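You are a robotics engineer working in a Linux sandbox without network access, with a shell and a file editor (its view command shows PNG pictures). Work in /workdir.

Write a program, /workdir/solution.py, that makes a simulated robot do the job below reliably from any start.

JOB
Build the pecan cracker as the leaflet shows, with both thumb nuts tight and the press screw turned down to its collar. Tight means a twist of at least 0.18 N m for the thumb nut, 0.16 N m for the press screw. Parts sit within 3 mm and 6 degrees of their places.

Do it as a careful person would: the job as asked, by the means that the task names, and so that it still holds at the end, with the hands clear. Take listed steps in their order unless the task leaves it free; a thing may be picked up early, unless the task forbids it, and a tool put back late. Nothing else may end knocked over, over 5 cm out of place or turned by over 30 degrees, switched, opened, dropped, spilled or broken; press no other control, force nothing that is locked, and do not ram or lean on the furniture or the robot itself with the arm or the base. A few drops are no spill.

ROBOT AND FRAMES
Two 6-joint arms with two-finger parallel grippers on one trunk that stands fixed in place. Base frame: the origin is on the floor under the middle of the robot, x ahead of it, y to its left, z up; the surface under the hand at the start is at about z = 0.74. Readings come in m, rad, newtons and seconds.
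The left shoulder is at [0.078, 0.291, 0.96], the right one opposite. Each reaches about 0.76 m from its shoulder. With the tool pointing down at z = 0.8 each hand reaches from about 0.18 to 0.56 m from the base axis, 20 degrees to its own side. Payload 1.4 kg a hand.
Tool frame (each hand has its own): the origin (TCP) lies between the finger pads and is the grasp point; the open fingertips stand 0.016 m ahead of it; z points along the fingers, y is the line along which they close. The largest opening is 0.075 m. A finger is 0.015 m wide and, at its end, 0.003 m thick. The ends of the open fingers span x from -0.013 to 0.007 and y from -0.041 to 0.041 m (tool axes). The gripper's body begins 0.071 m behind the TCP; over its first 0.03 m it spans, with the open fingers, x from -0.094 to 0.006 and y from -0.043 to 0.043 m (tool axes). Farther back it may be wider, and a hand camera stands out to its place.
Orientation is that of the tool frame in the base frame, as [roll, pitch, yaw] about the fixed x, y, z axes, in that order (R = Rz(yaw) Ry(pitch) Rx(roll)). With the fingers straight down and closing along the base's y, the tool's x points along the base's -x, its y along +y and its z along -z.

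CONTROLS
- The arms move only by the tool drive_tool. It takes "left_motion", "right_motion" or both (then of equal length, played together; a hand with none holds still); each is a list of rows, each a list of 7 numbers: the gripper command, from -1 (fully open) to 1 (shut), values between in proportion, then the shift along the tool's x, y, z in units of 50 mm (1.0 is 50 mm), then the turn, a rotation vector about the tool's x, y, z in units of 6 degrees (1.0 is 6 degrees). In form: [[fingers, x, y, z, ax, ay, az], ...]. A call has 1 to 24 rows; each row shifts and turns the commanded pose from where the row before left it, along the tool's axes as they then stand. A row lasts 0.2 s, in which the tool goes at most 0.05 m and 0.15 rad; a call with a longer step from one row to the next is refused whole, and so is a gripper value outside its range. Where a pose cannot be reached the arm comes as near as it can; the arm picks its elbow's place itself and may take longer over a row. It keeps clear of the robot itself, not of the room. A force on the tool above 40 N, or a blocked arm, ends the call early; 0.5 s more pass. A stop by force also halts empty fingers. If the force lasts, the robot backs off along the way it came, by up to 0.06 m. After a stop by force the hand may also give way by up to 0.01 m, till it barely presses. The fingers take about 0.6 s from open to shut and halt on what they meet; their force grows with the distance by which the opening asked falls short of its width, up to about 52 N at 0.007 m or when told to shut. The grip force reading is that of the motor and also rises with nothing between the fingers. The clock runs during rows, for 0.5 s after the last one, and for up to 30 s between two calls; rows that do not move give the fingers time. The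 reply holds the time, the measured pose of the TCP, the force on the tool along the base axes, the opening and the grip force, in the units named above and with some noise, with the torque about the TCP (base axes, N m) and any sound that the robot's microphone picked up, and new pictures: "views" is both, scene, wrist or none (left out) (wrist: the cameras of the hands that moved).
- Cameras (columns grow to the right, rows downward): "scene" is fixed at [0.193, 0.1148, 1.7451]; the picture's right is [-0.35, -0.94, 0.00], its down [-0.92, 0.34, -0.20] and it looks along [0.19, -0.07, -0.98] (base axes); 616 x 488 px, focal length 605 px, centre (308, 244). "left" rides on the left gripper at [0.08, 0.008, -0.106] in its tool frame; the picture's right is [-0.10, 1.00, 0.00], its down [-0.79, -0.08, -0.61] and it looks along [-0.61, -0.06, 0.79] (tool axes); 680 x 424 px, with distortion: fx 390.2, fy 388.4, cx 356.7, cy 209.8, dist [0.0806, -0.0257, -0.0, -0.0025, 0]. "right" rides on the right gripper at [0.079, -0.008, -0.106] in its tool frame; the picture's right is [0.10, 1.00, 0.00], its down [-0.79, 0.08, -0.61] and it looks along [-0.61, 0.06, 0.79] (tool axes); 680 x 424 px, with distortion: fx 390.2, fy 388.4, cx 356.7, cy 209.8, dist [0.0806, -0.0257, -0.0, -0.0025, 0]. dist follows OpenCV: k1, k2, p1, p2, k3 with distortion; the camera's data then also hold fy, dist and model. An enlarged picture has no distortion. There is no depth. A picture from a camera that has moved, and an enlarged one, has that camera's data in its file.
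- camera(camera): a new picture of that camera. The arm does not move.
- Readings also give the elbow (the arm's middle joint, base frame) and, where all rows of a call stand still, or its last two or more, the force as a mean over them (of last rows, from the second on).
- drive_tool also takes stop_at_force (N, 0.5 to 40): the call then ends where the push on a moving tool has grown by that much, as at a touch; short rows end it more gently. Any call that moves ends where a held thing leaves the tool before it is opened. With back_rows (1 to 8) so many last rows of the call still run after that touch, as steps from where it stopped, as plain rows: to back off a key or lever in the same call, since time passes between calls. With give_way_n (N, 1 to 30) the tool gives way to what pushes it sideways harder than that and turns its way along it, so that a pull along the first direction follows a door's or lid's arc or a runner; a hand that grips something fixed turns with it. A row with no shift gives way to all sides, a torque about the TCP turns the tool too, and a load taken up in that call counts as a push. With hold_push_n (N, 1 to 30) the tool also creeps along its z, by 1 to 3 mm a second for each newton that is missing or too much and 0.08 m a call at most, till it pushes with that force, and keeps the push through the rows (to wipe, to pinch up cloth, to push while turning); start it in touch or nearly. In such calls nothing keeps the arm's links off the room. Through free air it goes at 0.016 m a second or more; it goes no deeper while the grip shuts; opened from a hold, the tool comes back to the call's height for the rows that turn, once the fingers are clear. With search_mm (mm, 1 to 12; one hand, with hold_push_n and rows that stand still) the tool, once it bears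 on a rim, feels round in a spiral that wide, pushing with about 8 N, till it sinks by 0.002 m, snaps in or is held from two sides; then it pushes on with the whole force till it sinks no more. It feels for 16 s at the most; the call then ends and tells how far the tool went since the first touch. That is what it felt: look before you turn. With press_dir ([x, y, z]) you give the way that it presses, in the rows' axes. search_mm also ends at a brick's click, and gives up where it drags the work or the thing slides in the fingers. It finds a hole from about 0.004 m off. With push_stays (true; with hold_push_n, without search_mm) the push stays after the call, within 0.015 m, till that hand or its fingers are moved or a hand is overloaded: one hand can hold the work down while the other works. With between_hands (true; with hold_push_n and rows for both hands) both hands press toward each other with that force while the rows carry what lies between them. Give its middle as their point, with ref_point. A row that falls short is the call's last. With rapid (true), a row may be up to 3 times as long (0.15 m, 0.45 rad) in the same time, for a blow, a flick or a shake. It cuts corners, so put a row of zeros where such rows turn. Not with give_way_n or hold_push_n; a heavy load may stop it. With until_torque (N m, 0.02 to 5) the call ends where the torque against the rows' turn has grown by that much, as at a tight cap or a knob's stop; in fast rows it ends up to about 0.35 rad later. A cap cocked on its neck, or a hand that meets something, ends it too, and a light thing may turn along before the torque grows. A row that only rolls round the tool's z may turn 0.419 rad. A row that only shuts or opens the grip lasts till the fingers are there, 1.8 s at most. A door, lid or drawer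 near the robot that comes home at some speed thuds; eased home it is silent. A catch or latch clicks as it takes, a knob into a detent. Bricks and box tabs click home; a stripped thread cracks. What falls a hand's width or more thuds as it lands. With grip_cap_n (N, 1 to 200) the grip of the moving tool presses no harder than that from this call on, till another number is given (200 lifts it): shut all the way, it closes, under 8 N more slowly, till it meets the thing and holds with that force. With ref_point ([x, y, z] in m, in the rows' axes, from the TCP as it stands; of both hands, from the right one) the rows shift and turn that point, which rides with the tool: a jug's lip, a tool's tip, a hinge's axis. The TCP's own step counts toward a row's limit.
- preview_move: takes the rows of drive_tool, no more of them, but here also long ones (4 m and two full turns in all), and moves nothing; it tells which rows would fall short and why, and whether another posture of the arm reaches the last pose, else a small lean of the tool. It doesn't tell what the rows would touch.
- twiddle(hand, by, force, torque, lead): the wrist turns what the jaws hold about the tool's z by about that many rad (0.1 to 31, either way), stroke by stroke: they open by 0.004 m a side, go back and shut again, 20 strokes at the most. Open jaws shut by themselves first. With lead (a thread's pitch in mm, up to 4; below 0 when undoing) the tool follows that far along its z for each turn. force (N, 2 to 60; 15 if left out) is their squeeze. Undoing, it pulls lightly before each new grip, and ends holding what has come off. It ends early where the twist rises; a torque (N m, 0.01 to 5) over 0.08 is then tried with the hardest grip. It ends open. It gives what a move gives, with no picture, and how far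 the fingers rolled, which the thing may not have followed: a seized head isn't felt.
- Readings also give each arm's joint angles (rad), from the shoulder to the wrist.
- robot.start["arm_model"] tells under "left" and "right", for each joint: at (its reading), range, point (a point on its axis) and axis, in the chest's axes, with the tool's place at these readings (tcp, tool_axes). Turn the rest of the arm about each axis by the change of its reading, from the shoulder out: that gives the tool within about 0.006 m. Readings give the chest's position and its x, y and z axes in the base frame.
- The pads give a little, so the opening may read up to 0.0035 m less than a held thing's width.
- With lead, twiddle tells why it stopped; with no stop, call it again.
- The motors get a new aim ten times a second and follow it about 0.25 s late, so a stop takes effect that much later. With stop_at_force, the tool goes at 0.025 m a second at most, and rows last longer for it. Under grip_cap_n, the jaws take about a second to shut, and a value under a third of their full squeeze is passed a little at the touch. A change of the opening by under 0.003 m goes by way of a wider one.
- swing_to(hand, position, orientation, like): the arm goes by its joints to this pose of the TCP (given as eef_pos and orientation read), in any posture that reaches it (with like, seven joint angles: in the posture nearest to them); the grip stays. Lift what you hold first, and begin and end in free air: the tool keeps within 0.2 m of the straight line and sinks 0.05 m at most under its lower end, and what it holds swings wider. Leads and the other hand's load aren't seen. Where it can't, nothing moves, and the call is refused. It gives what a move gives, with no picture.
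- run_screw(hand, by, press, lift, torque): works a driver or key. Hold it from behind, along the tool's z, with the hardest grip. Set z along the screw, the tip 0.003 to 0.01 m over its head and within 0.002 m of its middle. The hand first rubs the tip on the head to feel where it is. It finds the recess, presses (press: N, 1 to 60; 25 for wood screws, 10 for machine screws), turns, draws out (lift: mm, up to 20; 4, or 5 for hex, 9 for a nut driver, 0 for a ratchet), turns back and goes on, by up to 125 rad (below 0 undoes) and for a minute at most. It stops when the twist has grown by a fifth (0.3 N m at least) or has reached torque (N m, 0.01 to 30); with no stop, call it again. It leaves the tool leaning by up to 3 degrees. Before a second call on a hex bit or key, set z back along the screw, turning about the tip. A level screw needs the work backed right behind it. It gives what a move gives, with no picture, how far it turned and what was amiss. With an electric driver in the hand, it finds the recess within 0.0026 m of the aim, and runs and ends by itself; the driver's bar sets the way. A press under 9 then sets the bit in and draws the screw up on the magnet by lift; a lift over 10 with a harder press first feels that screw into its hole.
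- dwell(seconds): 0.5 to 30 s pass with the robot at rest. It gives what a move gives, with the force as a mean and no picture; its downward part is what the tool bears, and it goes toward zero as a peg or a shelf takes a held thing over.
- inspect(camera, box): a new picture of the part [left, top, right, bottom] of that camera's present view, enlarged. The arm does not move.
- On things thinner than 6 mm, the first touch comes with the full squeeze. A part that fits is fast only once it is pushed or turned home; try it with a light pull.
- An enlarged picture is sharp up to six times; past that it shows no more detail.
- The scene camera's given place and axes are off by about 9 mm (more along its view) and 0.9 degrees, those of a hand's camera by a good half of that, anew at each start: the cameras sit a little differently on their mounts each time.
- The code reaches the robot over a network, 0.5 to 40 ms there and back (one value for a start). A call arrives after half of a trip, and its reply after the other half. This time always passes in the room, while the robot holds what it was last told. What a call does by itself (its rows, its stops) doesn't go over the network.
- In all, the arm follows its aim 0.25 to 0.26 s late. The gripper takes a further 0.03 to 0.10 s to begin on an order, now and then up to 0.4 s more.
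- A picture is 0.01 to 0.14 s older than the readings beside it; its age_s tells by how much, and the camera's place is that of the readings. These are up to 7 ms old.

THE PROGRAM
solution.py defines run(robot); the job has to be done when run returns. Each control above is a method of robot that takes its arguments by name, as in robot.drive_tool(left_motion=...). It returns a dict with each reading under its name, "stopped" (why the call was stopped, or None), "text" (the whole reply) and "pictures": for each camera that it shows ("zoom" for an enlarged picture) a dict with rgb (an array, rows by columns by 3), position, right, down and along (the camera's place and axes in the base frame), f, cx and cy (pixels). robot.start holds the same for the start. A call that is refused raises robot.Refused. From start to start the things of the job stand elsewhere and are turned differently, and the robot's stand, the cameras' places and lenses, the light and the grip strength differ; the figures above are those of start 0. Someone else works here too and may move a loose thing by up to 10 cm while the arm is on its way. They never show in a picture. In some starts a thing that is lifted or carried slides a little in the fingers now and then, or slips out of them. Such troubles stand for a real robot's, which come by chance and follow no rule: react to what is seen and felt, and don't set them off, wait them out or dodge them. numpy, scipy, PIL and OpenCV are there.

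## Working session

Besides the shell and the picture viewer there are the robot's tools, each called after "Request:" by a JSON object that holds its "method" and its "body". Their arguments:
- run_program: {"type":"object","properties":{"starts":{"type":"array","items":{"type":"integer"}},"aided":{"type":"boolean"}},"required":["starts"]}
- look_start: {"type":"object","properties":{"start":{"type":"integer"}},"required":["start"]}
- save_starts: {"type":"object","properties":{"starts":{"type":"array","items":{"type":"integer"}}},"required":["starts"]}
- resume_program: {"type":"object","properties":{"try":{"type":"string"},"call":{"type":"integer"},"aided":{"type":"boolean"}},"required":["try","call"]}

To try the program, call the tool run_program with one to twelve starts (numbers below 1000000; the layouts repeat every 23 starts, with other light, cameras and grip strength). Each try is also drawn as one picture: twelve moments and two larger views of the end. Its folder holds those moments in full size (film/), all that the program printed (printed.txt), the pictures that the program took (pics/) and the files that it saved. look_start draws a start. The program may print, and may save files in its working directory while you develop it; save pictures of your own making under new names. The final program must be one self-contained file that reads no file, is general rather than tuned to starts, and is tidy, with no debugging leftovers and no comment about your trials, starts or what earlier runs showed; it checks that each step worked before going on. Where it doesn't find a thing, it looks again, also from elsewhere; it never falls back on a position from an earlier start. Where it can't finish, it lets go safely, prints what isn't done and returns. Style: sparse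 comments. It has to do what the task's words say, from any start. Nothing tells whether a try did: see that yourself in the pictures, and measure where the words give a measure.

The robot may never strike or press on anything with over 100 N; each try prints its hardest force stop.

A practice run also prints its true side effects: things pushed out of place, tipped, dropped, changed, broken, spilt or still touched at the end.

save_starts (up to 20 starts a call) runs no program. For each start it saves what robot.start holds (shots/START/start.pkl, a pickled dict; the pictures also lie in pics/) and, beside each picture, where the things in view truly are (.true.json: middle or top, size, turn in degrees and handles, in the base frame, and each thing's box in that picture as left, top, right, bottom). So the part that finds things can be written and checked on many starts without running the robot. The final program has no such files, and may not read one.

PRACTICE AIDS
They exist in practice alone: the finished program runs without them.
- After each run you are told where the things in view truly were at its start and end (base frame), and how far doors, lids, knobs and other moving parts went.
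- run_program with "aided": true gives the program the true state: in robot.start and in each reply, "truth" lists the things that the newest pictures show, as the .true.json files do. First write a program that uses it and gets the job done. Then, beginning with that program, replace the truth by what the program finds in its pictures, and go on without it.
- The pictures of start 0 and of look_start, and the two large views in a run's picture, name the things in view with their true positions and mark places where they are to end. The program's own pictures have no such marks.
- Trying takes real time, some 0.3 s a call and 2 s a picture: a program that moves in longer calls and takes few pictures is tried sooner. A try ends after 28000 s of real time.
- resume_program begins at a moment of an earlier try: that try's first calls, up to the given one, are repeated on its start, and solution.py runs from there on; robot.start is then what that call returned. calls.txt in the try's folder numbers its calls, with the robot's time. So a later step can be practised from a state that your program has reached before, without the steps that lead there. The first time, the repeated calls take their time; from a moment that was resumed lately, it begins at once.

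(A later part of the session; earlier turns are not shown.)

View /workdir/runs/045_start40/film.png

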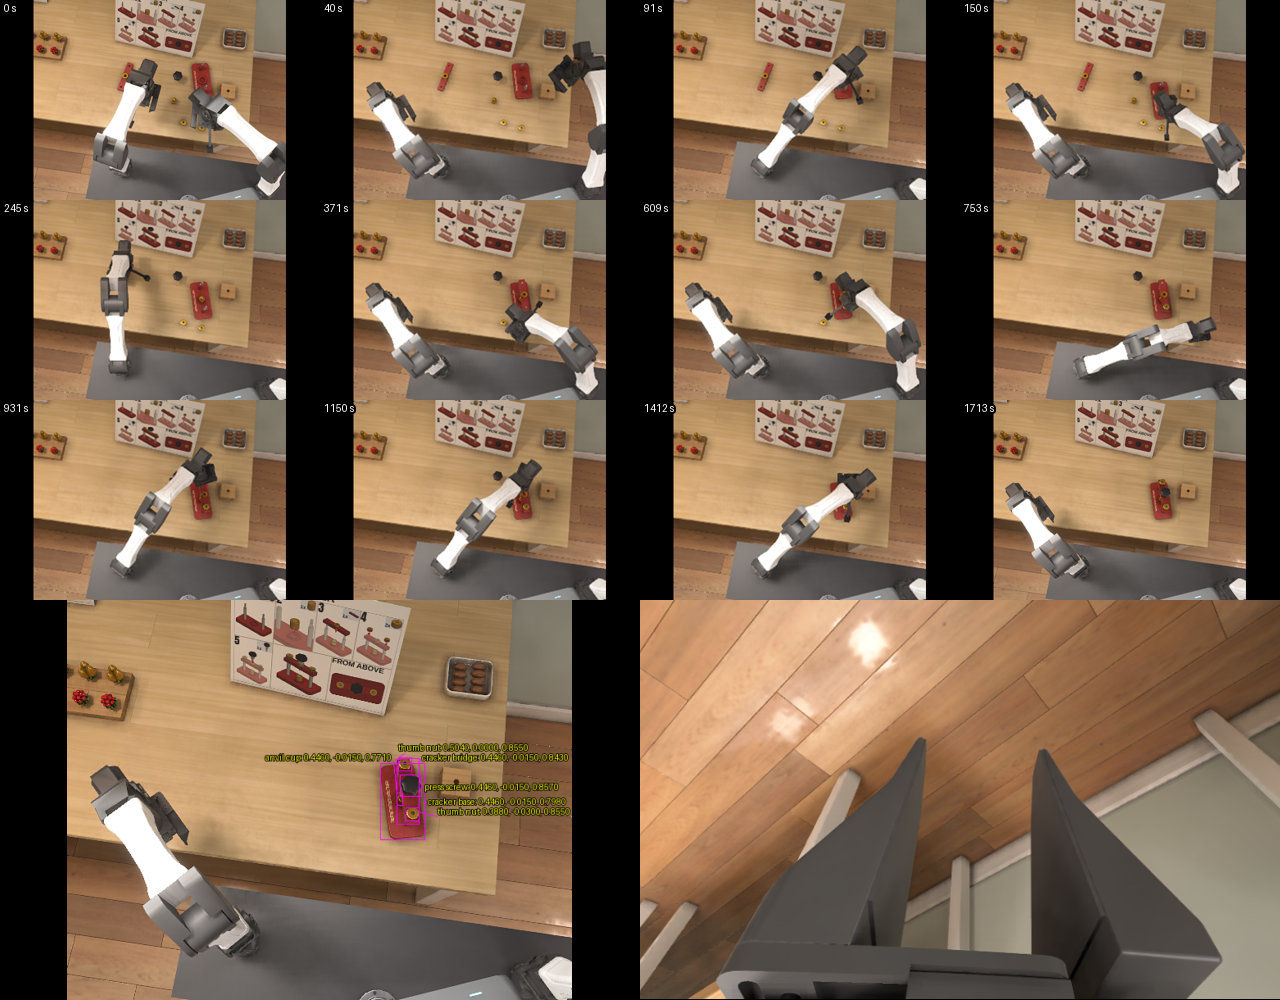

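```bash
cd /workdir/dev && cat e_job.py
```

```text
# ---------------------------------------------------------------- finding things

class Scout:
    """Moves the hands through free air and keeps the map of the room true."""
    STANDING = [0.01, 0.01, 0.004, 0.006, 0.006, 0.2]
    UPENDED = [0.01, 0.01, 0.004, 0.04, 0.04, 0.2]
    FALLEN = [0.005, 0.005, 0.005, 0.2, 0.2, 0.2]
    HELD = [0.003, 0.003, 0.003, 0.05, 0.05, 0.1]
    FITTED = [0.0015, 0.0015, 0.004, 0.03, 0.03, 0.2]
    GOOD, VAGUE = 0.55, 0.02
    # Survey stations: x, y, z, heading, pitch. The right arm takes their mirror images.
    TOUR = [(0.34, 0.3, 1.02, -0.5, 0.1), (0.22, 0.3, 0.97, 0, -0.2), (0.22, 0.08, 0.97, 0, -0.2),
            (0.34, 0.2, 1.02, 0.5, 0.1), (0.42, 0.2, 1.02, -1, 0.2), (0.46, 0.1, 1.02, 0, 0.3),
            (0.46, 0.34, 1.02, 0, 0.3), (0.34, 0.3, 1.02, 1, 0.1)]
    # Calibration views of the base: turn, pitch, side lean.
    DANCE = [(0, 0.15, 0), (-0.6, 0.1, 0.15), (-1.2, 0, -0.2), (-0.4, -0.1, -0.2),
             (0.5, 0.25, 0.2), (1.2, 0, 0.15), (0.6, -0.1, -0.1), (0.1, 0.3, 0)]

    def __init__(self, robot):
        self.rig = Rig(robot)
        self.belief, self.arms = self.rig.belief, list(self.rig.arms.values())
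        self.room, self.calibrated = Room(self.belief), []

    def ceiling(self, arm):
        return self.room.top() + Fingers.END + 0.03 + (arm.holds.HOLD if arm.holds else 0)

    def rise(self, arm):
        if arm.pose()[2, 3] < self.ceiling(arm) - 0.008:
            arm.glide(raised(arm, arm.pose(), self.ceiling(arm)), 0.012)

    def skim(self, arm, way, last):
        """Follows a way as far below it as things allow, so that a part that slips does not fall far.
        It ends at most `last` below."""
        held = apply(arm.hold, corners(arm.holds))
        balls = np.vstack([hand_balls(arm.width), np.pad(held, ((0, 0), (0, 1)))]) + [0, 0, 0, 0.025]
        poses = [arm.expected(q) for q in way]
        drops = np.array([max(itertools.takewhile(lambda d: self.room.lets_pass(arm, shift(z=-d) @ T, balls),
                                                  np.arange(0, 0.2, 0.01)), default=0) for T in poses])
        drops[-1] = np.clip(last, 0, drops[-1])
        along = np.cumsum([0] + [norm(gap(B, A) * np.repeat([1, 0.08], 3)) for A, B in zip(poses, poses[1:])])
        drops = np.min(drops + 1.5 * (np.abs(along - along[:, None]) - 0.02).clip(0), 1)
        poses = [shift(z=-d) @ T for d, T in zip(drops, poses)]
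        arm.glide(poses[0], 0.012)
        arm.trace(poses[1:])

    def fly(self, arm, goal):
        """Goes over everything to a pose, keeping away from the far side of the table."""
        z = self.ceiling(arm)
        low = arm.holds and arm.pose()[2, 3] < z - 0.04
        if not low:
            self.rise(arm)
        here = arm.pose()
        stations = [raised(arm, T, z, 0.44) for T in (here, goal) if norm(T[:2, 3] - arm.shoulder) > 0.46
                    and abs(bearing(arm, goal[:3, 3]) - bearing(arm, here[:3, 3])) > 0.2]
        stations = [arm.solve(T) for T in (*stations, raised(arm, goal, z))]
        if low:
            self.skim(arm, arm.route(arm.solve(raised(arm, here, z)), *stations), z - goal[2, 3])
        else:
            arm.swing(*stations)
        arm.anchor()
        if goal[2, 3] < z and norm(gap(goal, arm.pose())[:2]) < 0.02:
            arm.glide(goal, 0.012)
        if norm(gap(goal, arm.pose())[:3]) > 0.025:
            raise Trouble(f'the {arm.side} arm did not get there')

    def park(self, arm):
        if not arm.parked:
            side = np.sign(arm.shoulder[1])
            self.fly(arm, rigid(hand_axes(0.8 * side), (0.22, 0.47 * side, 0.96)))
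            arm.parked = True

    def make_way(self, arm):
        for other in self.arms:
            if other is not arm:
                self.park(other)

    def travel(self, arm, goal):
        self.make_way(arm)
        self.fly(arm, goal)

    def vantage(self, arm, point, heading, without=None):
        """A pose from which the hand's camera has a free view of a point, or None."""
        for turn, pitch in itertools.product((heading, bearing(arm, point), 0), rad([0, 10, -10, 20, -20, 30, 40])):
            R = hand_axes(turn, pitch)
            T = looking(arm, point, R, self.ceiling(arm) + (R @ arm.mount[:3, 3])[2] - point[2])
            if arm.solve(T) is not None and not self.room.hides(arm, T, point, without):
                return T
        return None

    def overlook(self, arm, point, heading, without=None):
        T = self.vantage(arm, point, heading, without)
        if T is None:
            raise Trouble(f'the {arm.side} hand finds no place to look from')
        self.travel(arm, T)

    def examine(self, eye, view, guesses, spans, spread=None):
        """Which of the guessed shapes is about at its guessed pose, and where exactly; None if none is."""
        camera, kinds = eye.camera(), {}
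        for (shape, guess), span in itertools.product(guesses, spans):
            up = guess[2, 2]
            free = spread or (self.STANDING if up > 0.995 else self.UPENDED if up < -0.995 else self.FALLEN)
            fit = match(view, shape, inv(camera) @ guess, free, (8, 6, 4, 3, 2), span, None, shape.TURNS[0])
            kinds.setdefault((shape, round(up, 1)), []).append(fit)
        rough = [(shape, fit) for (shape, _), fits in kinds.items()
                 for fit in sorted(fits, key=Fit.evidence, reverse=True)[:1 + len(fits) // 8]]
        shape, best = max(rough, key=lambda r: r[1].merit())
        if best.merit() > (0.45 if len(guesses) > 9 else 0.2):
            rough = [r for r in rough if r[1].merit() > 0.6 * best.merit()]
            shape, best = refine(eye.zoom(view, shape, best.M), rough)
            if best.merit() > self.GOOD:
                return Thing(shape, camera @ best.M, eye, len(guesses) < 10 or best.score > 0.75 and best.seen > 70)
        return None

    def identify(self, eye, view, shapes, guess, span, strays=()):
        """Finds a loose thing near a guess; for strays the guess only tells where to look."""
        sighting = eye.camera()[:3, 3], waist(shapes[0], guess), yaw_of(guess)
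        guesses = [g for shape in shapes
                   for g in (self.room.guesses(shape, *sighting) if shape in strays else [(shape, guess)])]
        thing = self.examine(eye, view, guesses, [span] + [span + 0.015] * (shapes == [Bridge] and Bridge in strays))
        if thing and thing.stands:
            thing.pose = shift(*thing.middle) @ rigid(rz(yaw_of(thing.pose)), -thing.shape.WAIST * UP)
        return thing

    def survey(self, eye, view=None):
        """Notes all that a camera sees. Without the base to go by, a hand's camera looks only for that."""
        room, view = self.room, view or eye.view()
        adrift = eye in self.arms and not room.has_base
        view.blockers = eye.blockers([(Bush if shape is Bridge else shape, pose) for shape, pose in room.parts()])
        colours = Colours(view, eye.camera(), self.belief.table)
        view.blockers = eye.blockers(room.cracker())
        if not adrift:
            room.note_ground(colours)
        for shapes, guess in colours.suspects(room.strays):
            shapes = [shape for shape in shapes if room.missing(shape) and (shape is Base or not adrift)]
            if not shapes or room.explains(shapes, guess, eye):
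                continue
            if Base in shapes:
                self.belief.place_base(guess)
                room.has_base = bool(self.sight(eye))
            elif Block in shapes:
                room.enter(Thing(Block, guess, eye))
            elif thing := self.identify(eye, view, shapes, guess, 0.012, room.strays):
                room.enter(thing)

    def stations(self, arms):
        """Poses to search from: round the cracker if a part may have fallen there, then all over the table."""
        point = apply(self.belief.base(), 0.06 * UP)
        for arm, turn in itertools.product(arms, (0, -1.3, 1.3) if self.room.has_base and self.room.strays else ()):
            yield arm, self.vantage(arm, point, bearing(arm, point) + turn)
        for arm, (x, y, z, heading, pitch) in itertools.product(arms, self.TOUR):
            side = np.sign(arm.shoulder[1])
            yield arm, rigid(hand_axes(side * heading, pitch), (x, side * y, z))

    def seek(self, found):
        """Looks from one place after another until `found` holds."""
        if not found():
            for arm in self.arms:
                self.park(arm)
            self.survey(self.rig.scene)
        for arm, T in self.stations([arm for arm in self.arms if arm.holds] or self.arms):
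            if found():
                break
            if T is not None:
                self.travel(arm, T)
                self.survey(arm)
        return found()

    def fit_base(self, view, camera, doubt):
        """The best fit of the base; the more its pose or the camera's is in doubt, the wider the search."""
        base = self.belief.base()
        fits = [match(view, Base, inv(camera) @ base, 4 * doubt, (4, 3, 2, 2))] if doubt[:3].max() < 0.002 else []
        tilts, turns = ((0, -0.07, 0.07) if d > self.VAGUE else (0,) for d in (doubt[3:5].max(), doubt[5]))
        for a, b, c in sorted(itertools.product(tilts, tilts, turns), key=norm):
            if all(fit.score < (0.7 if len(turns) == 1 else 0.8) for fit in fits):
                start = inv(rigid(rot([a, b, 0]) @ camera[:3, :3], camera[:3, 3])) @ base @ rigid(rz(c))
                fits.append(match(view, Base, start, [0.01] * 3 + [0.05] * 3, (14, 10, 6, 4, 3, 2, 2), 3 * doubt[:2].max()))
        return max(fits, key=Fit.evidence)

    def sight(self, eye, view=None):
        """Learns from a picture of the base. Tells whether it was where it should be; None if that is unclear."""
        belief, view = self.belief, view or eye.view(self.room.parts())

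        def miss(M):
            return lambda x: untwist(inv(M) @ inv(eye.camera(x)) @ belief.base(x))

        doubt = np.sqrt(np.diag(belief.spread(miss(inv(eye.camera()) @ belief.base()))))
        fit = self.fit_base(view, eye.camera(), doubt)
        if fit.seen < (60 if doubt[5] > self.VAGUE else 15 if fit.score > self.GOOD else 40) or 0.4 < fit.score <= self.GOOD:
            return None
        noise = np.linalg.inv(fit.info + 100 * np.eye(6)) + np.diag([1e-4] * 3 + [5e-4] * 3) ** 2
        if doubt[3:5].max() > self.VAGUE and fit.score < 0.78:
            noise += np.diag(doubt / 2) ** 2
        return bool(fit.score > self.GOOD and belief.learn(miss(fit.M), noise, 60))

    def watch_base(self, arm):
        """Takes a good look at the base, which may have been moved. Returns the picture, or None if it is unclear."""
        view = arm.view(self.room.parts())
        there = self.sight(arm, view)
        if there is False:
            self.belief.place_base(self.belief.base())
            if not self.sight(arm, view):
                self.lose_base(arm)
        return None if there is None else view

    def lose_base(self, arm):
        self.room.has_base = False
        if arm not in self.calibrated:
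            self.belief.forget(arm.side)
        raise Trouble('the base is not where it was')

    def calibrate(self, arm):
        """Looks at the base from several sides, to learn the errors of the joints and the camera."""
        views = []
        for turn, pitch, side in self.DANCE:
            point = apply(self.belief.base(), 0.04 * UP)
            for more in np.arange(0, 0.6, 0.1):
                R = rz(bearing(arm, point)) @ rot([0, -more, 0]) @ hand_axes(turn, pitch, side)
                T = looking(arm, point, R, max(0.25, self.ceiling(arm) + (R @ arm.mount[:3, 3])[2] - point[2]))
                if arm.solve(T) is not None:
                    self.travel(arm, T)
                    if view := self.watch_base(arm):
                        views.append(view)
                        if len(views) > 3:
                            self.survey(arm, view)
                    break
        if len(views) < 2:
            self.lose_base(arm)
        arm.learn_fingers(views)
        self.calibrated.append(arm)

    def get_ready(self):
        if not self.seek(lambda: self.room.has_base):
            raise Lost('the base was not found')
        for arm in sorted(self.arms, key=lambda a: norm(a.shoulder - self.belief.base()[:2, 3])):
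            if arm not in self.calibrated:
                self.calibrate(arm)


# ---------------------------------------------------------------- taking and putting down

class Porter(Scout):
    """Finds the loose parts, takes them and puts them down."""

    def __init__(self, robot):
        super().__init__(robot)
        self.planner, self.grip = Planner(self), None

    def confirm(self, arm, thing, heading):
        """Looks at a loose thing and its surroundings from above; it may have been moved."""
        room = self.room
        self.overlook(arm, thing.middle, heading, thing)
        room.loose.remove(thing)
        view = arm.view(room.cracker())
        shapes = [Cup, Nut] if thing.shape in (Cup, Nut) and room.missing(Cup) else [thing.shape]
        seen = self.identify(arm, view, shapes, thing.pose, 0.01 + thing.error, room.strays)
        if seen:
            room.enter(seen)
        self.survey(arm, view)
        return seen if seen in room.all(thing.shape) else None

    def fetch(self, shape, goal):
        """Takes a part in a grip that can bring it to `goal`, if need be after moving and righting it.
        Returns the grip, or None if the part is there already."""
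        self.grip, moves = None, 0
        for _ in range(8):
            for arm in self.arms:
                if arm.holds:
                    self.set_aside(arm)
            if not self.seek(lambda: self.room.known(shape)) and not self.room.all(shape):
                raise Lost(f'the {shape.name} was not found')
            thing = min(self.room.all(shape), key=lambda t: (not t.sure, norm(t.pose[:2, 3] - goal[:2, 3])))
            grips = self.planner.grips(thing, goal, shape.LEAD) if thing.stands else self.planner.rightings(thing)
            grip = min(grips, key=lambda g: g.cost, default=None)
            arm = grip.arm if grip else min(self.arms, key=lambda a: norm(a.shoulder - thing.pose[:2, 3]))
            thing = self.confirm(arm, thing, grip.take if grip else bearing(arm, thing.pose[:3, 3]))
            if thing and thing.stands and norm(gap(thing.pose, goal)[:3] * [1, 1, 0.5]) < 0.003 and (
                    shape is not Bridge or abs(wrap(yaw_of(inv(goal) @ thing.pose), np.pi)) < 0.04):
                return self.room.loose.remove(thing)
            grip = thing and thing.stands and self.planner.carrying(thing, goal, shape.LEAD)
            if grip and (grip.pitch < Planner.STEEP or not shape.LEAD or shape in self.room.upset):
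                self.pick(thing, grip)
                self.grip = grip
                return grip
            moves += bool(thing and thing.stands)
            if moves > 1:
< truncated lines 289-304 >
...ef look(span):
            seen = self.identify(arm, arm.view(self.room.around(arm, thing)), [shape], thing.pose, span)
            if seen:
                thing.pose = seen.pose
            elif span:
                self.room.loose.remove(thing)
                raise Trouble(f'the {shape.name} is not where it was')

        clear = highest(shape, thing.pose) - tool(0)[2, 3] + Fingers.END + 0.013
        arm.fingers(shape.OPEN)
        if thing.eye is not arm or hidden(tool(clear)):
            self.overlook(arm, thing.middle, grip.take, thing)
            look(0.02)
        self.travel(arm, tool(clear))
        if not hidden(tool(clear)):
            look(0.012)
        arm.settle(tool(clear), slack=(0.002, 0.004, 0.03, 0.08), tries=3)
        arm.glide(tool(0.003), 0.006)
        if not hidden(tool(0)):
            look(0)
        for up in (0, 0.005):
            if arm.settle(tool(up), slack=(0.0008, 0.0008, 0.01, 0.03), tries=5) > 7:
                raise Trouble(f'the fingers do not get round the {shape.name}')
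            arm.fingers(0)
            if arm.width < shape.WIDTH + 0.006:
                break
            arm.fingers(shape.OPEN)
        self.room.loose.remove(thing)
        arm.holds, arm.hold = shape, inv(arm.pose()) @ thing.pose
        self.check_width(arm, shape)
        taken = arm.pose()
        arm.glide(shift(z=0.03) @ taken, 0.006)
        if arm.pose()[2, 3] < taken[2, 3] + 0.014:
            arm.glide(taken, 0.004)
            self.let_go(arm)
            raise Trouble(f'the {shape.name} does not come away')

    def check_width(self, arm, shape):
        if not 0.68 * shape.WIDTH < arm.width < shape.WIDTH + 0.006:
            arm.holds = None
            raise Trouble(f'the {shape.name} is not between the fingers')

    def check_hold(self, arm):
        """Measures how the part sits in the fingers. Tells whether it was seen there."""
        self.check_width(arm, arm.holds)
        view, tool = arm.view(self.room.standing()), arm.pose()
        view.blockers.pop()
        slid = [(arm.holds, tool @ rigid(rot(turn)) @ arm.hold)
                for turn in 0.15 * np.array([(0, 0, 0), (0, 1, 0), (0, -1, 0), (0, 0, 1), (0, 0, -1)])]
        seen = self.examine(arm, view, slid[:1], [0], self.HELD) or self.examine(arm, view, slid, [0.008], self.HELD)
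        if seen:
            arm.hold = inv(tool) @ seen.pose
        return bool(seen)

    def carrying(self, arm, place, heading):
        """The tool's pose that has the held part at a place, turned as far as may be to suit a heading."""
        turn = wrap(heading - heading_of(place @ inv(arm.hold)))
        return place @ rigid(rz(round(turn / np.pi) * np.pi if arm.holds is Bridge else turn)) @ inv(arm.hold)

    def let_go(self, arm, way=UP):
        arm.anchor()
        arm.holds = None
        arm.fingers(arm.width + 0.014)
        arm.glide(shift(*0.03 * way) @ arm.pose(), 0.006)

    def set_aside(self, arm):
        """Puts the held part down on a free spot, as near upright as may be."""
        self.check_hold(arm)
        shape, place = arm.holds, self.planner.place_aside(arm)
        self.travel(arm, shift(z=0.02) @ place @ inv(arm.hold))
        self.check_hold(arm)
        goal = place @ inv(arm.hold)
        arm.glide(arm.hover(goal, 0.008), 0.005)
        arm.settle(arm.hover(goal, 0.005), arm.hold[:3, 3], (0.003, 0.0015, 0.01, 0.05))
        arm.sink(0.008)
        self.room.enter(Thing(shape, arm.pose() @ arm.hold, arm))
        self.room.upset.add(shape)
        self.let_go(arm, -arm.pose()[:3, 2])


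# ---------------------------------------------------------------- the job

class Job(Porter):
    STEPS = [('the anvil cup in its ring', Cup, 0), ('the bridge on the posts', Bridge, 0),
             ('the first thumb nut tight', Nut, -Base.POST), ('the second thumb nut tight', Nut, Base.POST),
             ('the press screw down to its collar', Screw, 0)]
    CLUTCH = {Nut: 30, Screw: 16}
    IDLE, TIGHT = 0.1, 0.3
    FAR, PATIENCE = 0.55, 9

    def __init__(self, robot):
        super().__init__(robot)
        self.todo, self.hauls = self.STEPS, 0

    def seat(self, x, z):
        return self.belief.base() @ shift(x, 0, z)

    def height(self, arm):
        return (arm.pose() @ arm.hold)[2, 3] - self.belief.table

    def approach(self, arm, x, heading):
        self.belief.jostle()
        for turn in (0, -0.6, 0.6):
            self.overlook(arm, self.seat(x / 2, 0.06)[:3, 3], heading + turn)
            if self.watch_base(arm):
                return
        self.lose_base(arm)

    def too_far(self):
        far = self.planner.stretch(self.belief.base()) > self.FAR + 0.025 * bool(self.hauls)
        return far and self.hauls < 3 and not self.room.seated(Bridge, 0) and not any(arm.holds for arm in self.arms)

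    def draw_near(self):
        """Slides a base that stands at the end of the arms' reach toward the robot, pulling as lightly as will do."""
        middle = self.seat(0, 0)[:3, 3]
        arm = min(self.arms, key=lambda a: norm(a.shoulder - middle[:2]))
        self.overlook(arm, middle - [0.12, 0, 0], 0)
        self.survey(arm)
        if not (plan := self.planner.hauling()):
            return
        grip, x, way = plan
        arm, along, pull = grip.arm, way / norm(way), 4.0
        arm.fingers(Post.OPEN)
        self.approach(arm, x, grip.take)
        tool = grip_pose(Post, self.seat(x, 0), grip.take, grip.pitch)
        self.travel(arm, shift(z=0.03) @ tool)
        arm.glide(tool, 0.006)
        arm.settle(tool, slack=(0.0015, 0.003, 0.02, 0.06), tries=3)
        arm.fingers(0)
        self.check_width(arm, Post)
        start, gone, self.room.has_base = arm.pose(), 0.0, False
        while gone < norm(way) - 0.01 and pull < 25:
            arm.glide(shift(*(gone + 0.015) * along) @ start, 0.003, shift(*gone * along) @ start, pull * along)
            before, gone = gone, gap(arm.pose(), start)[:3] @ along
            pull += 2 * (gone < before + 0.009)
        self.let_go(arm)
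        self.overlook(arm, middle + gone * along, grip.take)
        self.survey(arm)

    def insert(self, grip, x):
        """Slides the held part onto the cracker; a threaded one is also started on its thread."""
        arm, shape = grip.arm, grip.arm.holds

        def tool(z):
            return self.carrying(arm, self.seat(x, z), grip.put)

        self.approach(arm, x, grip.put)
        if not self.check_hold(arm):
            raise Trouble(f'the {shape.name} sits badly in the hand')
        self.travel(arm, tool(shape.TOUCH + 0.02))
        if self.sight(arm) is False:
            raise Trouble('the base is not where it was')
        arm.glide(tool(shape.TOUCH + 0.007), 0.004)
        self.check_hold(arm)
        for _ in range(3):
            self.sight(arm)
            before = arm.q
            miss = arm.settle(arm.hover(tool(shape.TOUCH), 0.004), arm.hold[:3, 3],
                              (0.0005, 0.0012, 0.01, 0.006 if shape is Bridge else 0.05), 5)
            if arm.q is before:
                break
        if miss > 4:
            raise Trouble(f'the {shape.name} does not line up')
        arm.sink(0.008)
        if self.height(arm) < shape.TOUCH - 0.0015:
            arm.glide(tool(shape.REST - 0.0015), 0.002, tool(shape.TOUCH - 0.004), -2 * UP)
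        if self.height(arm) > shape.REST + 0.002:
            arm.feel_way_in()
        self.check_width(arm, shape)
        if self.height(arm) > shape.REST + 0.002:
            raise Trouble(f'the {shape.name} does not slide home')
        seated, arm.holds = tool(shape.REST), None
        self.room.fitted.append(Thing(shape, shift(x, 0, shape.REST)))
        if shape.LEAD and not self.start_thread(arm, seated, self.seat(x, 0)[:3, 3], grip.sweep):
            arm.holds = self.room.fitted.pop().shape
            raise Trouble(f'the thread of the {shape.name} has not taken')
        self.let_go(arm)

    def start_thread(self, arm, tool, pivot, sweep):
        """Turns the gripped part with a light press; a light pull then tells whether the thread has taken."""
        turns = [spun(tool, pivot, -a) for a in np.linspace(0, sweep, math.ceil(sweep / 0.143) + 1)[1:]]
        turns = list(itertools.takewhile(lambda T: arm.solve(T, 0.03) is not None, turns)) or [tool]
        arm.trace(turns, -4 * UP)
        before = self.height(arm)
        arm.glide(shift(z=0.007) @ turns[-1], 0.002, turns[-1])
        if self.height(arm) > before + 0.004:
            return False
        arm.glide(turns[-1], 0.002)
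        return True

    def inspect(self, arm, part):
        """Where a fitted part is seen, in the base's frame; None if it does not show."""
        self.belief.jostle()
        view = arm.view(self.room.parts())
        self.sight(arm, view)
        view.blockers = arm.blockers(self.room.cracker(part))
        seen = self.examine(arm, view, [(part.shape, self.belief.base() @ part.pose)], [0, 0.006], self.FITTED)
        return inv(self.belief.base()) @ seen.pose if seen else None

    def check_seat(self, arm, part):
        """A part that is not seen on its seat counts as loose again."""
        point = (self.belief.base() @ part.pose)[:3, 3]
        for turn in (0, -0.7, 0.7):
            self.overlook(arm, point, self.grip.put + turn, part)
            pose = self.inspect(arm, part)
            if (pose is not None and norm(pose[:2, 3]) < 0.003 and pose[2, 3] < part.pose[2, 3] + 0.004
                    and tilt_of(pose) < rad(5)):
                return
        self.room.fitted.remove(part)
        self.room.enter(Thing(part.shape, self.belief.base() @ part.pose, arm))
        raise Trouble(f'the {part.shape.name} is not on its seat')

    def tighten(self, part, x):
        """Runs a threaded part down stroke by stroke, in a grip that slips before harm is done."""
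        shape = part.shape
        grip = self.planner.turning(part, self.belief.base() @ part.pose)
        if not grip:
            raise Trouble(f'no hand can turn the {shape.name}')
        arm, last, near = grip.arm, grip.put - grip.sweep, False

        def tool(heading):
            return grip_pose(shape, self.belief.base() @ part.pose, heading, grip.pitch)

        def first():
            flats = yaw_of(self.belief.base() @ part.pose)
            return grip.put + 0.1 - ((grip.put + 0.1 - flats) % shape.period if shape is Screw else 0.1)

        def now():
            return last + grip.sweep / 2 + wrap(heading_of(arm.pose()) - last - grip.sweep / 2)

        def arc_to(heading):
            return [tool(h) for h in np.linspace(now(), heading, math.ceil(abs(heading - now()) / 0.143) + 1)[1:]]

        def look():
            pose = self.inspect(arm, part)
            if pose is not None and norm(pose[:2, 3] - [x, 0]) < 0.003:
                part.pose = upright(pose)

        arm.fingers(shape.OPEN - 0.006)
        self.approach(arm, x, grip.put)
        self.travel(arm, shift(z=0.025) @ tool(first()))
        look()
        arm.glide(tool(first()), 0.005)
        for count in range(round(30 * np.pi / grip.sweep)):
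            if near or count % 4 == 1:
                look()
            if count:
                arm.trace(arc_to(first()))
            arm.settle(tool(first()), slack=(0.0012, 0.0012, 0.025, 0.06), tries=3)
            arm.fingers(0, 200 if near else self.CLUTCH[shape])
            self.check_width(arm, shape)
            start = now()
            if near and self.pull_tight(arm, tool, start):
                self.let_go(arm)
                return look()
            if near:
                near = False
            else:
                free = arm.trace(arc_to(last), -3 * UP * (part.pose[2, 3] > shape.REST - 0.0005), until_torque=0.25)
                near = not free or arm.read('torque')[2] > self.IDLE + 0.13 or part.pose[2, 3] < shape.HOME
            turned = start - now()
            part.pose = part.pose @ rigid(rz(-turned), -shape.LEAD * turned / (2 * np.pi) * UP)
            arm.anchor()
            arm.fingers(shape.OPEN - 0.006)
        raise Trouble(f'the {shape.name} does not come tight')

    def pull_tight(self, arm, tool, start):
        """Turns on in small steps until the twist is well over what is asked."""
        most = 0.0
        for step in range(1, 16):
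            arm.trace([tool(start - rad(1.2) * step)])
            most = max(most, arm.read('torque')[2] - self.IDLE)
            if most > self.TIGHT or step > 4 and most < 0.08:
                break
        return most > 0.8 * self.TIGHT

    def mount(self, shape, x):
        self.get_ready()
        if not shape.LEAD and self.too_far():
            self.hauls += 1
            self.draw_near()
            self.get_ready()
        if not self.room.seated(shape, x):
            if self.grip and self.grip.arm.holds or self.fetch(shape, self.seat(x, shape.REST)):
                self.insert(self.grip, x)
                if not shape.LEAD:
                    self.check_seat(self.grip.arm, self.room.seated(shape, x))
            else:
                self.room.fitted.append(Thing(shape, shift(x, 0, shape.REST)))
        if shape.LEAD:
            part = self.room.seated(shape, x)
            self.tighten(part, x)
            if part.pose[2, 3] > shape.HOME + 0.003:
                raise Trouble(f'the {shape.name} binds before it is down')

    def recover(self, arm, keep):
        """Gets a hand back into free air; unless told to keep it, it puts down what it holds."""
        if not arm.parked:
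            arm.anchor()
            if arm.holds and arm.width < 0.6 * arm.holds.WIDTH:
                arm.holds = None
            if not arm.holds:
                arm.fingers(min(max(arm.width + 0.014, 0.04), Arm.OPENING))
            self.rise(arm)
        if arm.holds and not keep:
            self.set_aside(arm)

    def attempt(self, step, *arguments):
        """Runs a step and returns how much went wrong: 0 if nothing did."""
        try:
            step(*arguments)
        except (Trouble, self.rig.robot.Refused, ValueError, IndexError, cv2.error) as trouble:
            print(f'Setback: {trouble}')
            return getattr(trouble, 'WEIGHT', 1)
        return 0

    def build(self):
        setbacks = 0
        for arm in self.arms:
            self.attempt(arm.anchor)
        while self.todo and setbacks < self.PATIENCE:
            _, shape, x = self.todo[0]
            setback = self.attempt(self.mount, shape, x)
            if not setback:
                self.todo, setbacks = self.todo[1:], 0
            else:
                setbacks += setback
                self.room.upset.add(shape)
                for arm in self.arms:
                    self.attempt(self.recover, arm, setbacks % 3 > 0)
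        for arm in self.arms:
            if arm.holds:
                self.attempt(self.recover, arm, False)
            self.attempt(self.park, arm)
        if self.todo:
            print('Not done: ' + ', '.join(step[0] for step in self.todo))


def run(robot):
    Job(robot).build()
```

```bash
cd /workdir/runs; for s in 40 20 21 22; do echo == $s; grep -n -i "TROUBLE\|REFUSED\|draw_near\|lags" 045_start$s/trace.txt | cut -c1-260; done; cat ../dev/tr.sh
```

```text
== 40
45:  75   draw_near
102: 158 lags left [-0.48 -1.7  -1.08 -0.93 -0.96 -0.86  0.46  1.21  0.79  0.65  0.9   0.86]
103: 158 lags right [-0.53 -1.78 -1.29 -0.85 -0.91 -0.84  0.43  1.35  0.96  0.78  0.89  0.77]
122: 182      TROUBLE the left arm was stopped in row 2 (left hand): the held thing left the tool; the commanded pose is now the measured one
163: 241 lags left [-0.46 -1.73 -1.08 -1.03 -1.03 -0.84  0.45  1.19  0.82  0.67  0.95  0.82]
164: 241 lags right [-0.53 -1.78 -1.29 -0.85 -0.91 -0.84  0.43  1.35  0.96  0.78  0.89  0.77]
260: 403 lags left [-0.44 -1.83 -1.08 -1.03 -1.03 -0.84  0.45  1.19  0.86  0.67  0.91  0.8 ]
261: 403 lags right [-0.53 -1.77 -1.23 -0.76 -0.94 -0.85  0.41  1.25  0.88  0.76  0.89  0.76]
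437: 717 lags left [-0.45 -1.82 -1.19 -1.06 -1.03 -0.8   0.45  1.27  1.01  0.59  1.01  0.87]
438: 717 lags right [-0.54 -1.75 -1.16 -0.77 -0.94 -0.83  0.42  1.26  0.88  0.67  0.87  0.78]
454: 739      TROUBLE the left arm was stopped in row 8 (left hand): the held thing left the tool; the commanded pose is now the measured one
642:1050 lags left [-0.49 -1.76 -1.18 -1.   -1.01 -0.87  0.48  1.22  0.94  0.77  1.04  0.86]
643:1050 lags right [-0.54 -1.75 -1.16 -0.77 -0.94 -0.83  0.42  1.26  0.88  0.67  0.87  0.78]
== 20
80: 125 lags left [-0.39 -1.81 -1.05 -0.82 -0.9  -0.69  0.43  1.27  0.9   0.68  0.94  0.84]
81: 125 lags right [-0.46 -1.85 -1.05 -0.87 -0.78 -0.77  0.42  1.14  0.95  0.69  0.78  0.79]
92: 138     TROUBLE the bridge is not where it was
133: 202 lags left [-0.44 -1.8  -0.89 -0.77 -0.91 -0.72  0.49  1.14  0.96  0.57  0.98  0.89]
134: 202 lags right [-0.46 -1.85 -1.05 -0.87 -0.78 -0.77  0.42  1.14  0.95  0.69  0.78  0.79]
228: 364 lags left [-0.44 -1.88 -0.85 -0.8  -0.96 -0.73  0.48  1.12  0.94  0.57  0.99  0.89]
229: 364 lags right [-0.46 -1.85 -1.05 -0.87 -0.78 -0.77  0.42  1.14  0.95  0.69  0.78  0.79]
377: 599 lags left [-0.39 -1.68 -0.91 -0.79 -0.93 -0.75  0.41  1.1   0.8   0.54  1.03  0.86]
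378: 599 lags right [-0.46 -1.85 -1.05 -0.87 -0.78 -0.77  0.42  1.14  0.95  0.69  0.78  0.79]
490: 777 lags left [-0.39 -1.7  -0.95 -0.76 -0.93 -0.82  0.4   1.1   0.85  0.52  1.06  0.85]
491: 777 lags right [-0.46 -1.85 -1.05 -0.87 -0.78 -0.77  0.42  1.14  0.95  0.69  0.78  0.79]
== 21
87: 128 lags left [-0.37 -1.87 -1.25 -0.87 -0.88 -0.76  0.4   1.32  0.94  0.79  0.94  0.77]
88: 128 lags right [-0.42 -1.89 -1.02 -0.76 -0.78 -0.82  0.48  1.32  0.81  0.78  0.8   0.9 ]
117: 172    TROUBLE the bridge does not slide home
137: 196    TROUBLE the bridge does not slide home
164: 228 lags left [-0.42 -2.16 -1.45 -0.83 -1.01 -0.81  0.38  1.33  0.82  0.93  1.14  0.77]
165: 228 lags right [-0.42 -1.89 -1.02 -0.76 -0.78 -0.82  0.48  1.32  0.81  0.78  0.8   0.9 ]
176: 239     TROUBLE the thumb nut is not where it was
277: 413 lags left [-0.37 -2.01 -1.45 -0.86 -1.04 -0.81  0.38  1.33  0.89  0.84  1.09  0.82]
278: 413 lags right [-0.45 -1.84 -1.12 -0.74 -0.85 -0.92  0.46  1.36  0.76  0.84  0.8   0.87]
385: 603 lags left [-0.33 -2.03 -1.38 -0.94 -1.04 -0.75  0.4   1.26  0.88  0.82  1.07  0.85]
386: 603 lags right [-0.47 -1.88 -1.14 -0.76 -0.89 -0.93  0.46  1.41  0.81  0.8   0.84  0.85]
481: 782 lags left [-0.34 -1.97 -1.41 -0.93 -1.04 -0.75  0.4   1.22  0.85  0.83  1.1   0.83]
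482: 782 lags right [-0.44 -1.87 -1.18 -0.78 -0.86 -0.91  0.45  1.43  0.77  0.8   0.83  0.9 ]
== 22
78: 124 lags left [-0.48 -1.84 -1.23 -1.05 -0.79 -0.74  0.5   1.34  0.86  0.87  0.81  0.82]
79: 124 lags right [-0.52 -1.83 -1.08 -0.86 -0.82 -0.8   0.45  1.14  0.87  0.77  0.8   0.79]
115: 177 lags left [-0.48 -1.94 -1.2  -0.97 -0.89 -0.7   0.49  1.28  0.86  0.77  0.91  0.75]
116: 177 lags right [-0.52 -1.83 -1.08 -0.86 -0.82 -0.8   0.45  1.14  0.87  0.77  0.8   0.79]
213: 341 lags left [-0.48 -1.87 -1.23 -0.96 -0.89 -0.7   0.47  1.35  0.83  0.77  0.96  0.75]
214: 341 lags right [-0.52 -1.83 -1.08 -0.86 -0.82 -0.8   0.45  1.14  0.87  0.77  0.8   0.79]
344: 571 lags left [-0.48 -1.86 -1.44 -0.98 -0.91 -0.73  0.49  1.36  0.9   0.93  0.94  0.75]
345: 571 lags right [-0.52 -1.83 -1.08 -0.86 -0.82 -0.8   0.45  1.14  0.87  0.77  0.8   0.79]
513: 847 lags left [-0.48 -1.86 -1.56 -1.01 -0.91 -0.77  0.53  1.42  0.85  1.06  0.95  0.81]
514: 847 lags right [-0.52 -1.83 -1.08 -0.86 -0.82 -0.8   0.45  1.14  0.87  0.77  0.8   0.79]
#!/bin/bash
# tr.sh RUN from to [extra exclusion]
awk -v a=$2 -v b=$3 '$1>=a && $1<=b' /workdir/runs/$1*/trace.txt | grep -v "settle\|overlook\|KEPT\|recover\|survey${4:+\|$4}" | sed -E 's/( [A-Za-z]+:[0-9.]+\/[0-9]+){3,}( [A-Za-z]+:[0-9.]+\/[0-9]+)/ ..\2/; s/ +/ /g; s/lag \[[^]]*\]//' | cut -c1-190
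```

```bash
cd /workdir/runs; awk '$1>=128 && $1<=228' 045_start21/trace.txt | cut -c1-230
```

```text
 128     exam left Cup:0.60/120 Cup:0.91/98 OK [341.67 -30.16 755.68] d [ 0.37 -0.74 -2.34  0.24 -0.19 -0.  ] 
 128    inspect model [ 0.  0. 18.] seen [ 0.75 -0.36 15.66  0.3   0.   -0.  ]
 128 lags left [-0.37 -1.87 -1.25 -0.87 -0.88 -0.76  0.4   1.32  0.94  0.79  0.94  0.77]
 128 lags right [-0.42 -1.89 -1.02 -0.76 -0.78 -0.82  0.48  1.32  0.81  0.78  0.8   0.9 ]
 128  mount Bridge 0
 128   KEPT 128
 128   fetch Bridge T[341. -29. 831.]
 128    confirm left Bridge[327.87 261.28 736.64] -1.191
 128     overlook left . -1.191 Bridge[327.87 261.28 736.64]
 132     exam left Bridge:0.94/220 Bridge:0.96/220 OK [338.34 260.07 737.44] d [10.47 -1.21  0.8   0.06  0.08 -0.83] 
 132     survey left .
 134    plan Grip(2.0 left p14 take-68 put-114 sw0)
 134    pick Bridge[338.35 260.06 737.44] Grip(2.0 left p14 take-68 put-114 sw0)
 140     exam left Bridge:0.73/214 Bridge:0.79/215 OK [338.84 259.39 738.07] d [ 0.48 -0.67  0.63  0.22  0.15  0.14] 
 141     settle 0.8 [ 1.24 -0.02 -0.09 -0.14 -0.73  0.22]
 144     exam left Bridge:0.68/208 Bridge:0.77/208 OK [339.15 259.52 737.79] d [ 0.28  0.18 -0.27  0.22  0.11 -0.12] 
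 147     settle 1.2 [ 0.53 -0.13 -0.32  0.03 -0.33 -0.04]
 148     shut 200 0.0275 55.5
 149   KEPT 149
 149   insert Grip(2.0 left p14 take-68 put-114 sw0) 0
 149    overlook left . -1.982
 153    sight left 0.94/119 True n1 [-0.21 -0.19  0.5  -0.01 -0.03 -0.13] 
 155    exam left Bridge:0.86/197 Bridge:0.82/197 OK [351.39  -6.93 886.68] d [ 0.14 -0.47  0.28  0.86 -0.82 -0.11] 
 159    sight left 0.92/165 True n1 [ 0.41 -0.5   0.42 -0.25 -0.11  0.21] 
 162    exam left Bridge:0.87/198 Bridge:0.88/198 OK [339.32 -28.28 861.8 ] d [-0.02  0.12  0.15 -0.17  0.36 -0.17] 
 163    sight left 0.93/163 True n1 [ 0.04  0.41 -0.42 -0.12  0.04  0.1 ] 
 166    settle 1.4 [-0.   -0.17  1.17  0.35  0.27 -0.19]
 167    sight left 0.92/162 True n1 [ 0.17  0.14  0.26 -0.11 -0.03  0.04] 
 167    settle 1.5 [-0.2  -0.25  0.98  0.37  0.27 -0.22]
 168    sink [ -0.6   -0.39 109.65   0.31   1.27] h-113 lag [-0.04  0.7  -0.12  0.2  -0.07 -0.07] F [-2.1, 2.6, -1.0] T [0.05, 0.01, 0.01] w 27.5/54.9
 169    trace 12 True [ -1.01  -0.41 104.45  -0.07  -0.18] h-113 lag [-0.29  3.28  2.87 -3.4   0.17  0.63] F [3.3, -3.0, 16.1] T [0.38, 0.22, -0.16] w 27.5/54.8
 172    feel_way_in [ -0.24  -1.18 106.23  -0.18  -0.98] h-113 lag [ 0.1  -0.29 -0.11 -0.17  0.03 -0.03] F [0.6, 0.0, -0.4] T [0.06, 0.03, 0.01] w 27.5/55.3
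 172    TROUBLE the bridge does not slide home
 172 recover left True
 174 recover right True
 174  mount Bridge 0
 174   KEPT 174
 174   insert Grip(2.0 left p14 take-68 put-114 sw0) 0
 174    overlook left . -1.982
 177    sight left 0.94/126 True n1 [ 0.01 -0.    0.33 -0.01  0.02 -0.16] 
 179    exam left Bridge:0.86/197 Bridge:0.83/197 OK [352.43  -7.27 887.04] d [-0.13  0.27 -0.16  1.39 -0.   -0.03] 
 183    sight left 0.91/159 True n1 [-0.17 -0.04 -0.45 -0.07  0.07  0.24] 
 186    exam left Bridge:0.90/198 Bridge:0.90/198 OK [339.55 -27.54 857.68] d [ 0.02  0.04  0.2  -0.44  0.32 -0.11] 
 187    sight left 0.91/163 True n1 [ 0.01  0.08  0.1  -0.06 -0.01  0.07] 
 188    settle 1.7 [ 0.48  0.05 -0.94  0.18  0.46  0.08]
 189    sight left 0.91/160 True n1 [ 0.15 -0.48  0.04 -0.12 -0.01 -0.02] 
 190    settle 1.0 [ 0.18 -0.31  0.45 -0.02  0.44  0.03]
 191    sight left 0.89/160 True n1 [-0.12 -0.43 -0.05 -0.1   0.03 -0.05] 
 191    settle 1.0 [ 0.36 -0.17  0.46  0.    0.4   0.06]
 192    sink [ -0.82   0.11 111.3   -0.06   0.99] h-113 lag [-0.1   1.01 -0.32  0.12 -0.12 -0.08] F [-1.3, 1.3, -0.1] T [0.06, 0.02, 0.0] w 27.5/54.7
 193    trace 12 True [ -0.7   -0.01 104.38  -0.06  -0.22] h-113 lag [-0.07  3.18  2.75 -3.27  1.18 -0.4 ] F [3.3, -3.0, 16.3] T [0.42, 0.53, -0.15] w 27.5/55.1
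 196    feel_way_in [ -0.2   -0.35 106.45  -0.4   -1.18] h-113 lag [-0.01 -0.39 -0.15 -0.11  0.11 -0.03] F [-0.3, 0.5, 0.8] T [0.17, 0.11, 0.01] w 27.5/54.6
 196    TROUBLE the bridge does not slide home
 196 recover left True
 198 recover right True
 198  mount Bridge 0
 198   KEPT 198
 198   insert Grip(2.0 left p14 take-68 put-114 sw0) 0
 198    overlook left . -1.982
 201    sight left 0.96/119 True n1 [ 0.13 -0.22  0.89 -0.01  0.03 -0.2 ] 
 203    exam left Bridge:0.87/197 Bridge:0.84/198 OK [352.21  -5.51 887.7 ] d [ 0.06  0.21 -0.26  1.14 -0.51 -0.  ] 
 207    sight left 0.91/154 True n1 [ 0.87  0.33 -0.03 -0.03 -0.07  0.03] 
 210    exam left Bridge:0.90/198 Bridge:0.88/198 OK [339.02 -28.03 859.16] d [ 0.    0.14  0.16 -0.17  0.32 -0.18] 
 211    sight left 0.92/159 True n1 [-0.23  0.2  -0.06 -0.03  0.02  0.2 ] 
 213    settle 1.6 [ 0.18  0.38 -0.38  0.66  0.22 -0.23]
 214    sight left 0.91/161 True n1 [-0.03 -0.8   0.33 -0.1   0.01 -0.  ] 
 215    settle 1.5 [-0.24  0.36 -0.55  0.6   0.36 -0.12]
 216    sight left 0.90/159 True n1 [-0.17 -0.36 -0.   -0.06  0.02  0.01] 
 216    settle 1.6 [-0.02  0.49 -0.56  0.61  0.33 -0.11]
 217    sink [ -0.76   0.69 110.17   0.45   1.2 ] h-113 lag [-0.05  0.95 -0.32  0.25 -0.09  0.01] F [-1.2, 1.5, -0.4] T [0.02, 0.04, 0.02] w 27.5/54.9
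 218    trace 12 True [ -1.34   0.3  104.47   0.09   0.24] h-113 lag [-0.22  2.84  3.39 -4.07 -0.77  0.43] F [3.3, -2.5, 15.0] T [0.43, 0.3, -0.19] w 27.5/54.6
 220     STOPPED drive_tool stopped in row 4 (left hand): it sank and bears again, or is held from two sides; the commanded pose is now the measured one
 221    feel_way_in [-0.1  -0.51 91.09  0.03  0.84] h-113 lag [ 0.08 -0.47 -0.23  0.01  0.05 -0.04] F [-0.7, 0.2, -1.0] T [-0.06, -0.07, -0.01] w 27.5/54.4
 221    let_go left
 224   check_seat left Bridge[ 0.   0.  90.5]
 224    overlook left . -1.982 Bridge[ 0.   0.  90.5]
 227     sight left 0.85/124 True n1 [ 0.53 -0.77  0.86  0.09 -0.08 -0.29] 
 228     exam left Bridge:0.90/184 Bridge:0.89/185 OK [341.19 -29.46 830.88] d [0.15 0.19 0.33 0.17 0.05 0.58] 
 228    inspect model [ 0.   0.  90.5] seen [ 0.    0.24 90.83  0.1   0.15  0.58]
 228 lags left [-0.42 -2.16 -1.45 -0.83 -1.01 -0.81  0.38  1.33  0.82  0.93  1.14  0.77]
 228 lags right [-0.42 -1.89 -1.02 -0.76 -0.78 -0.82  0.48  1.32  0.81  0.78  0.8   0.9 ]
 228  mount Nut -0.060
 228   KEPT 228
 228   fetch Nut T[294.   8. 854.]
 228    confirm left Nut[448.43 133.39 740.33] -0.929
 228     overlook left . -0.929 Nut[448.43 133.39 740.33]
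```

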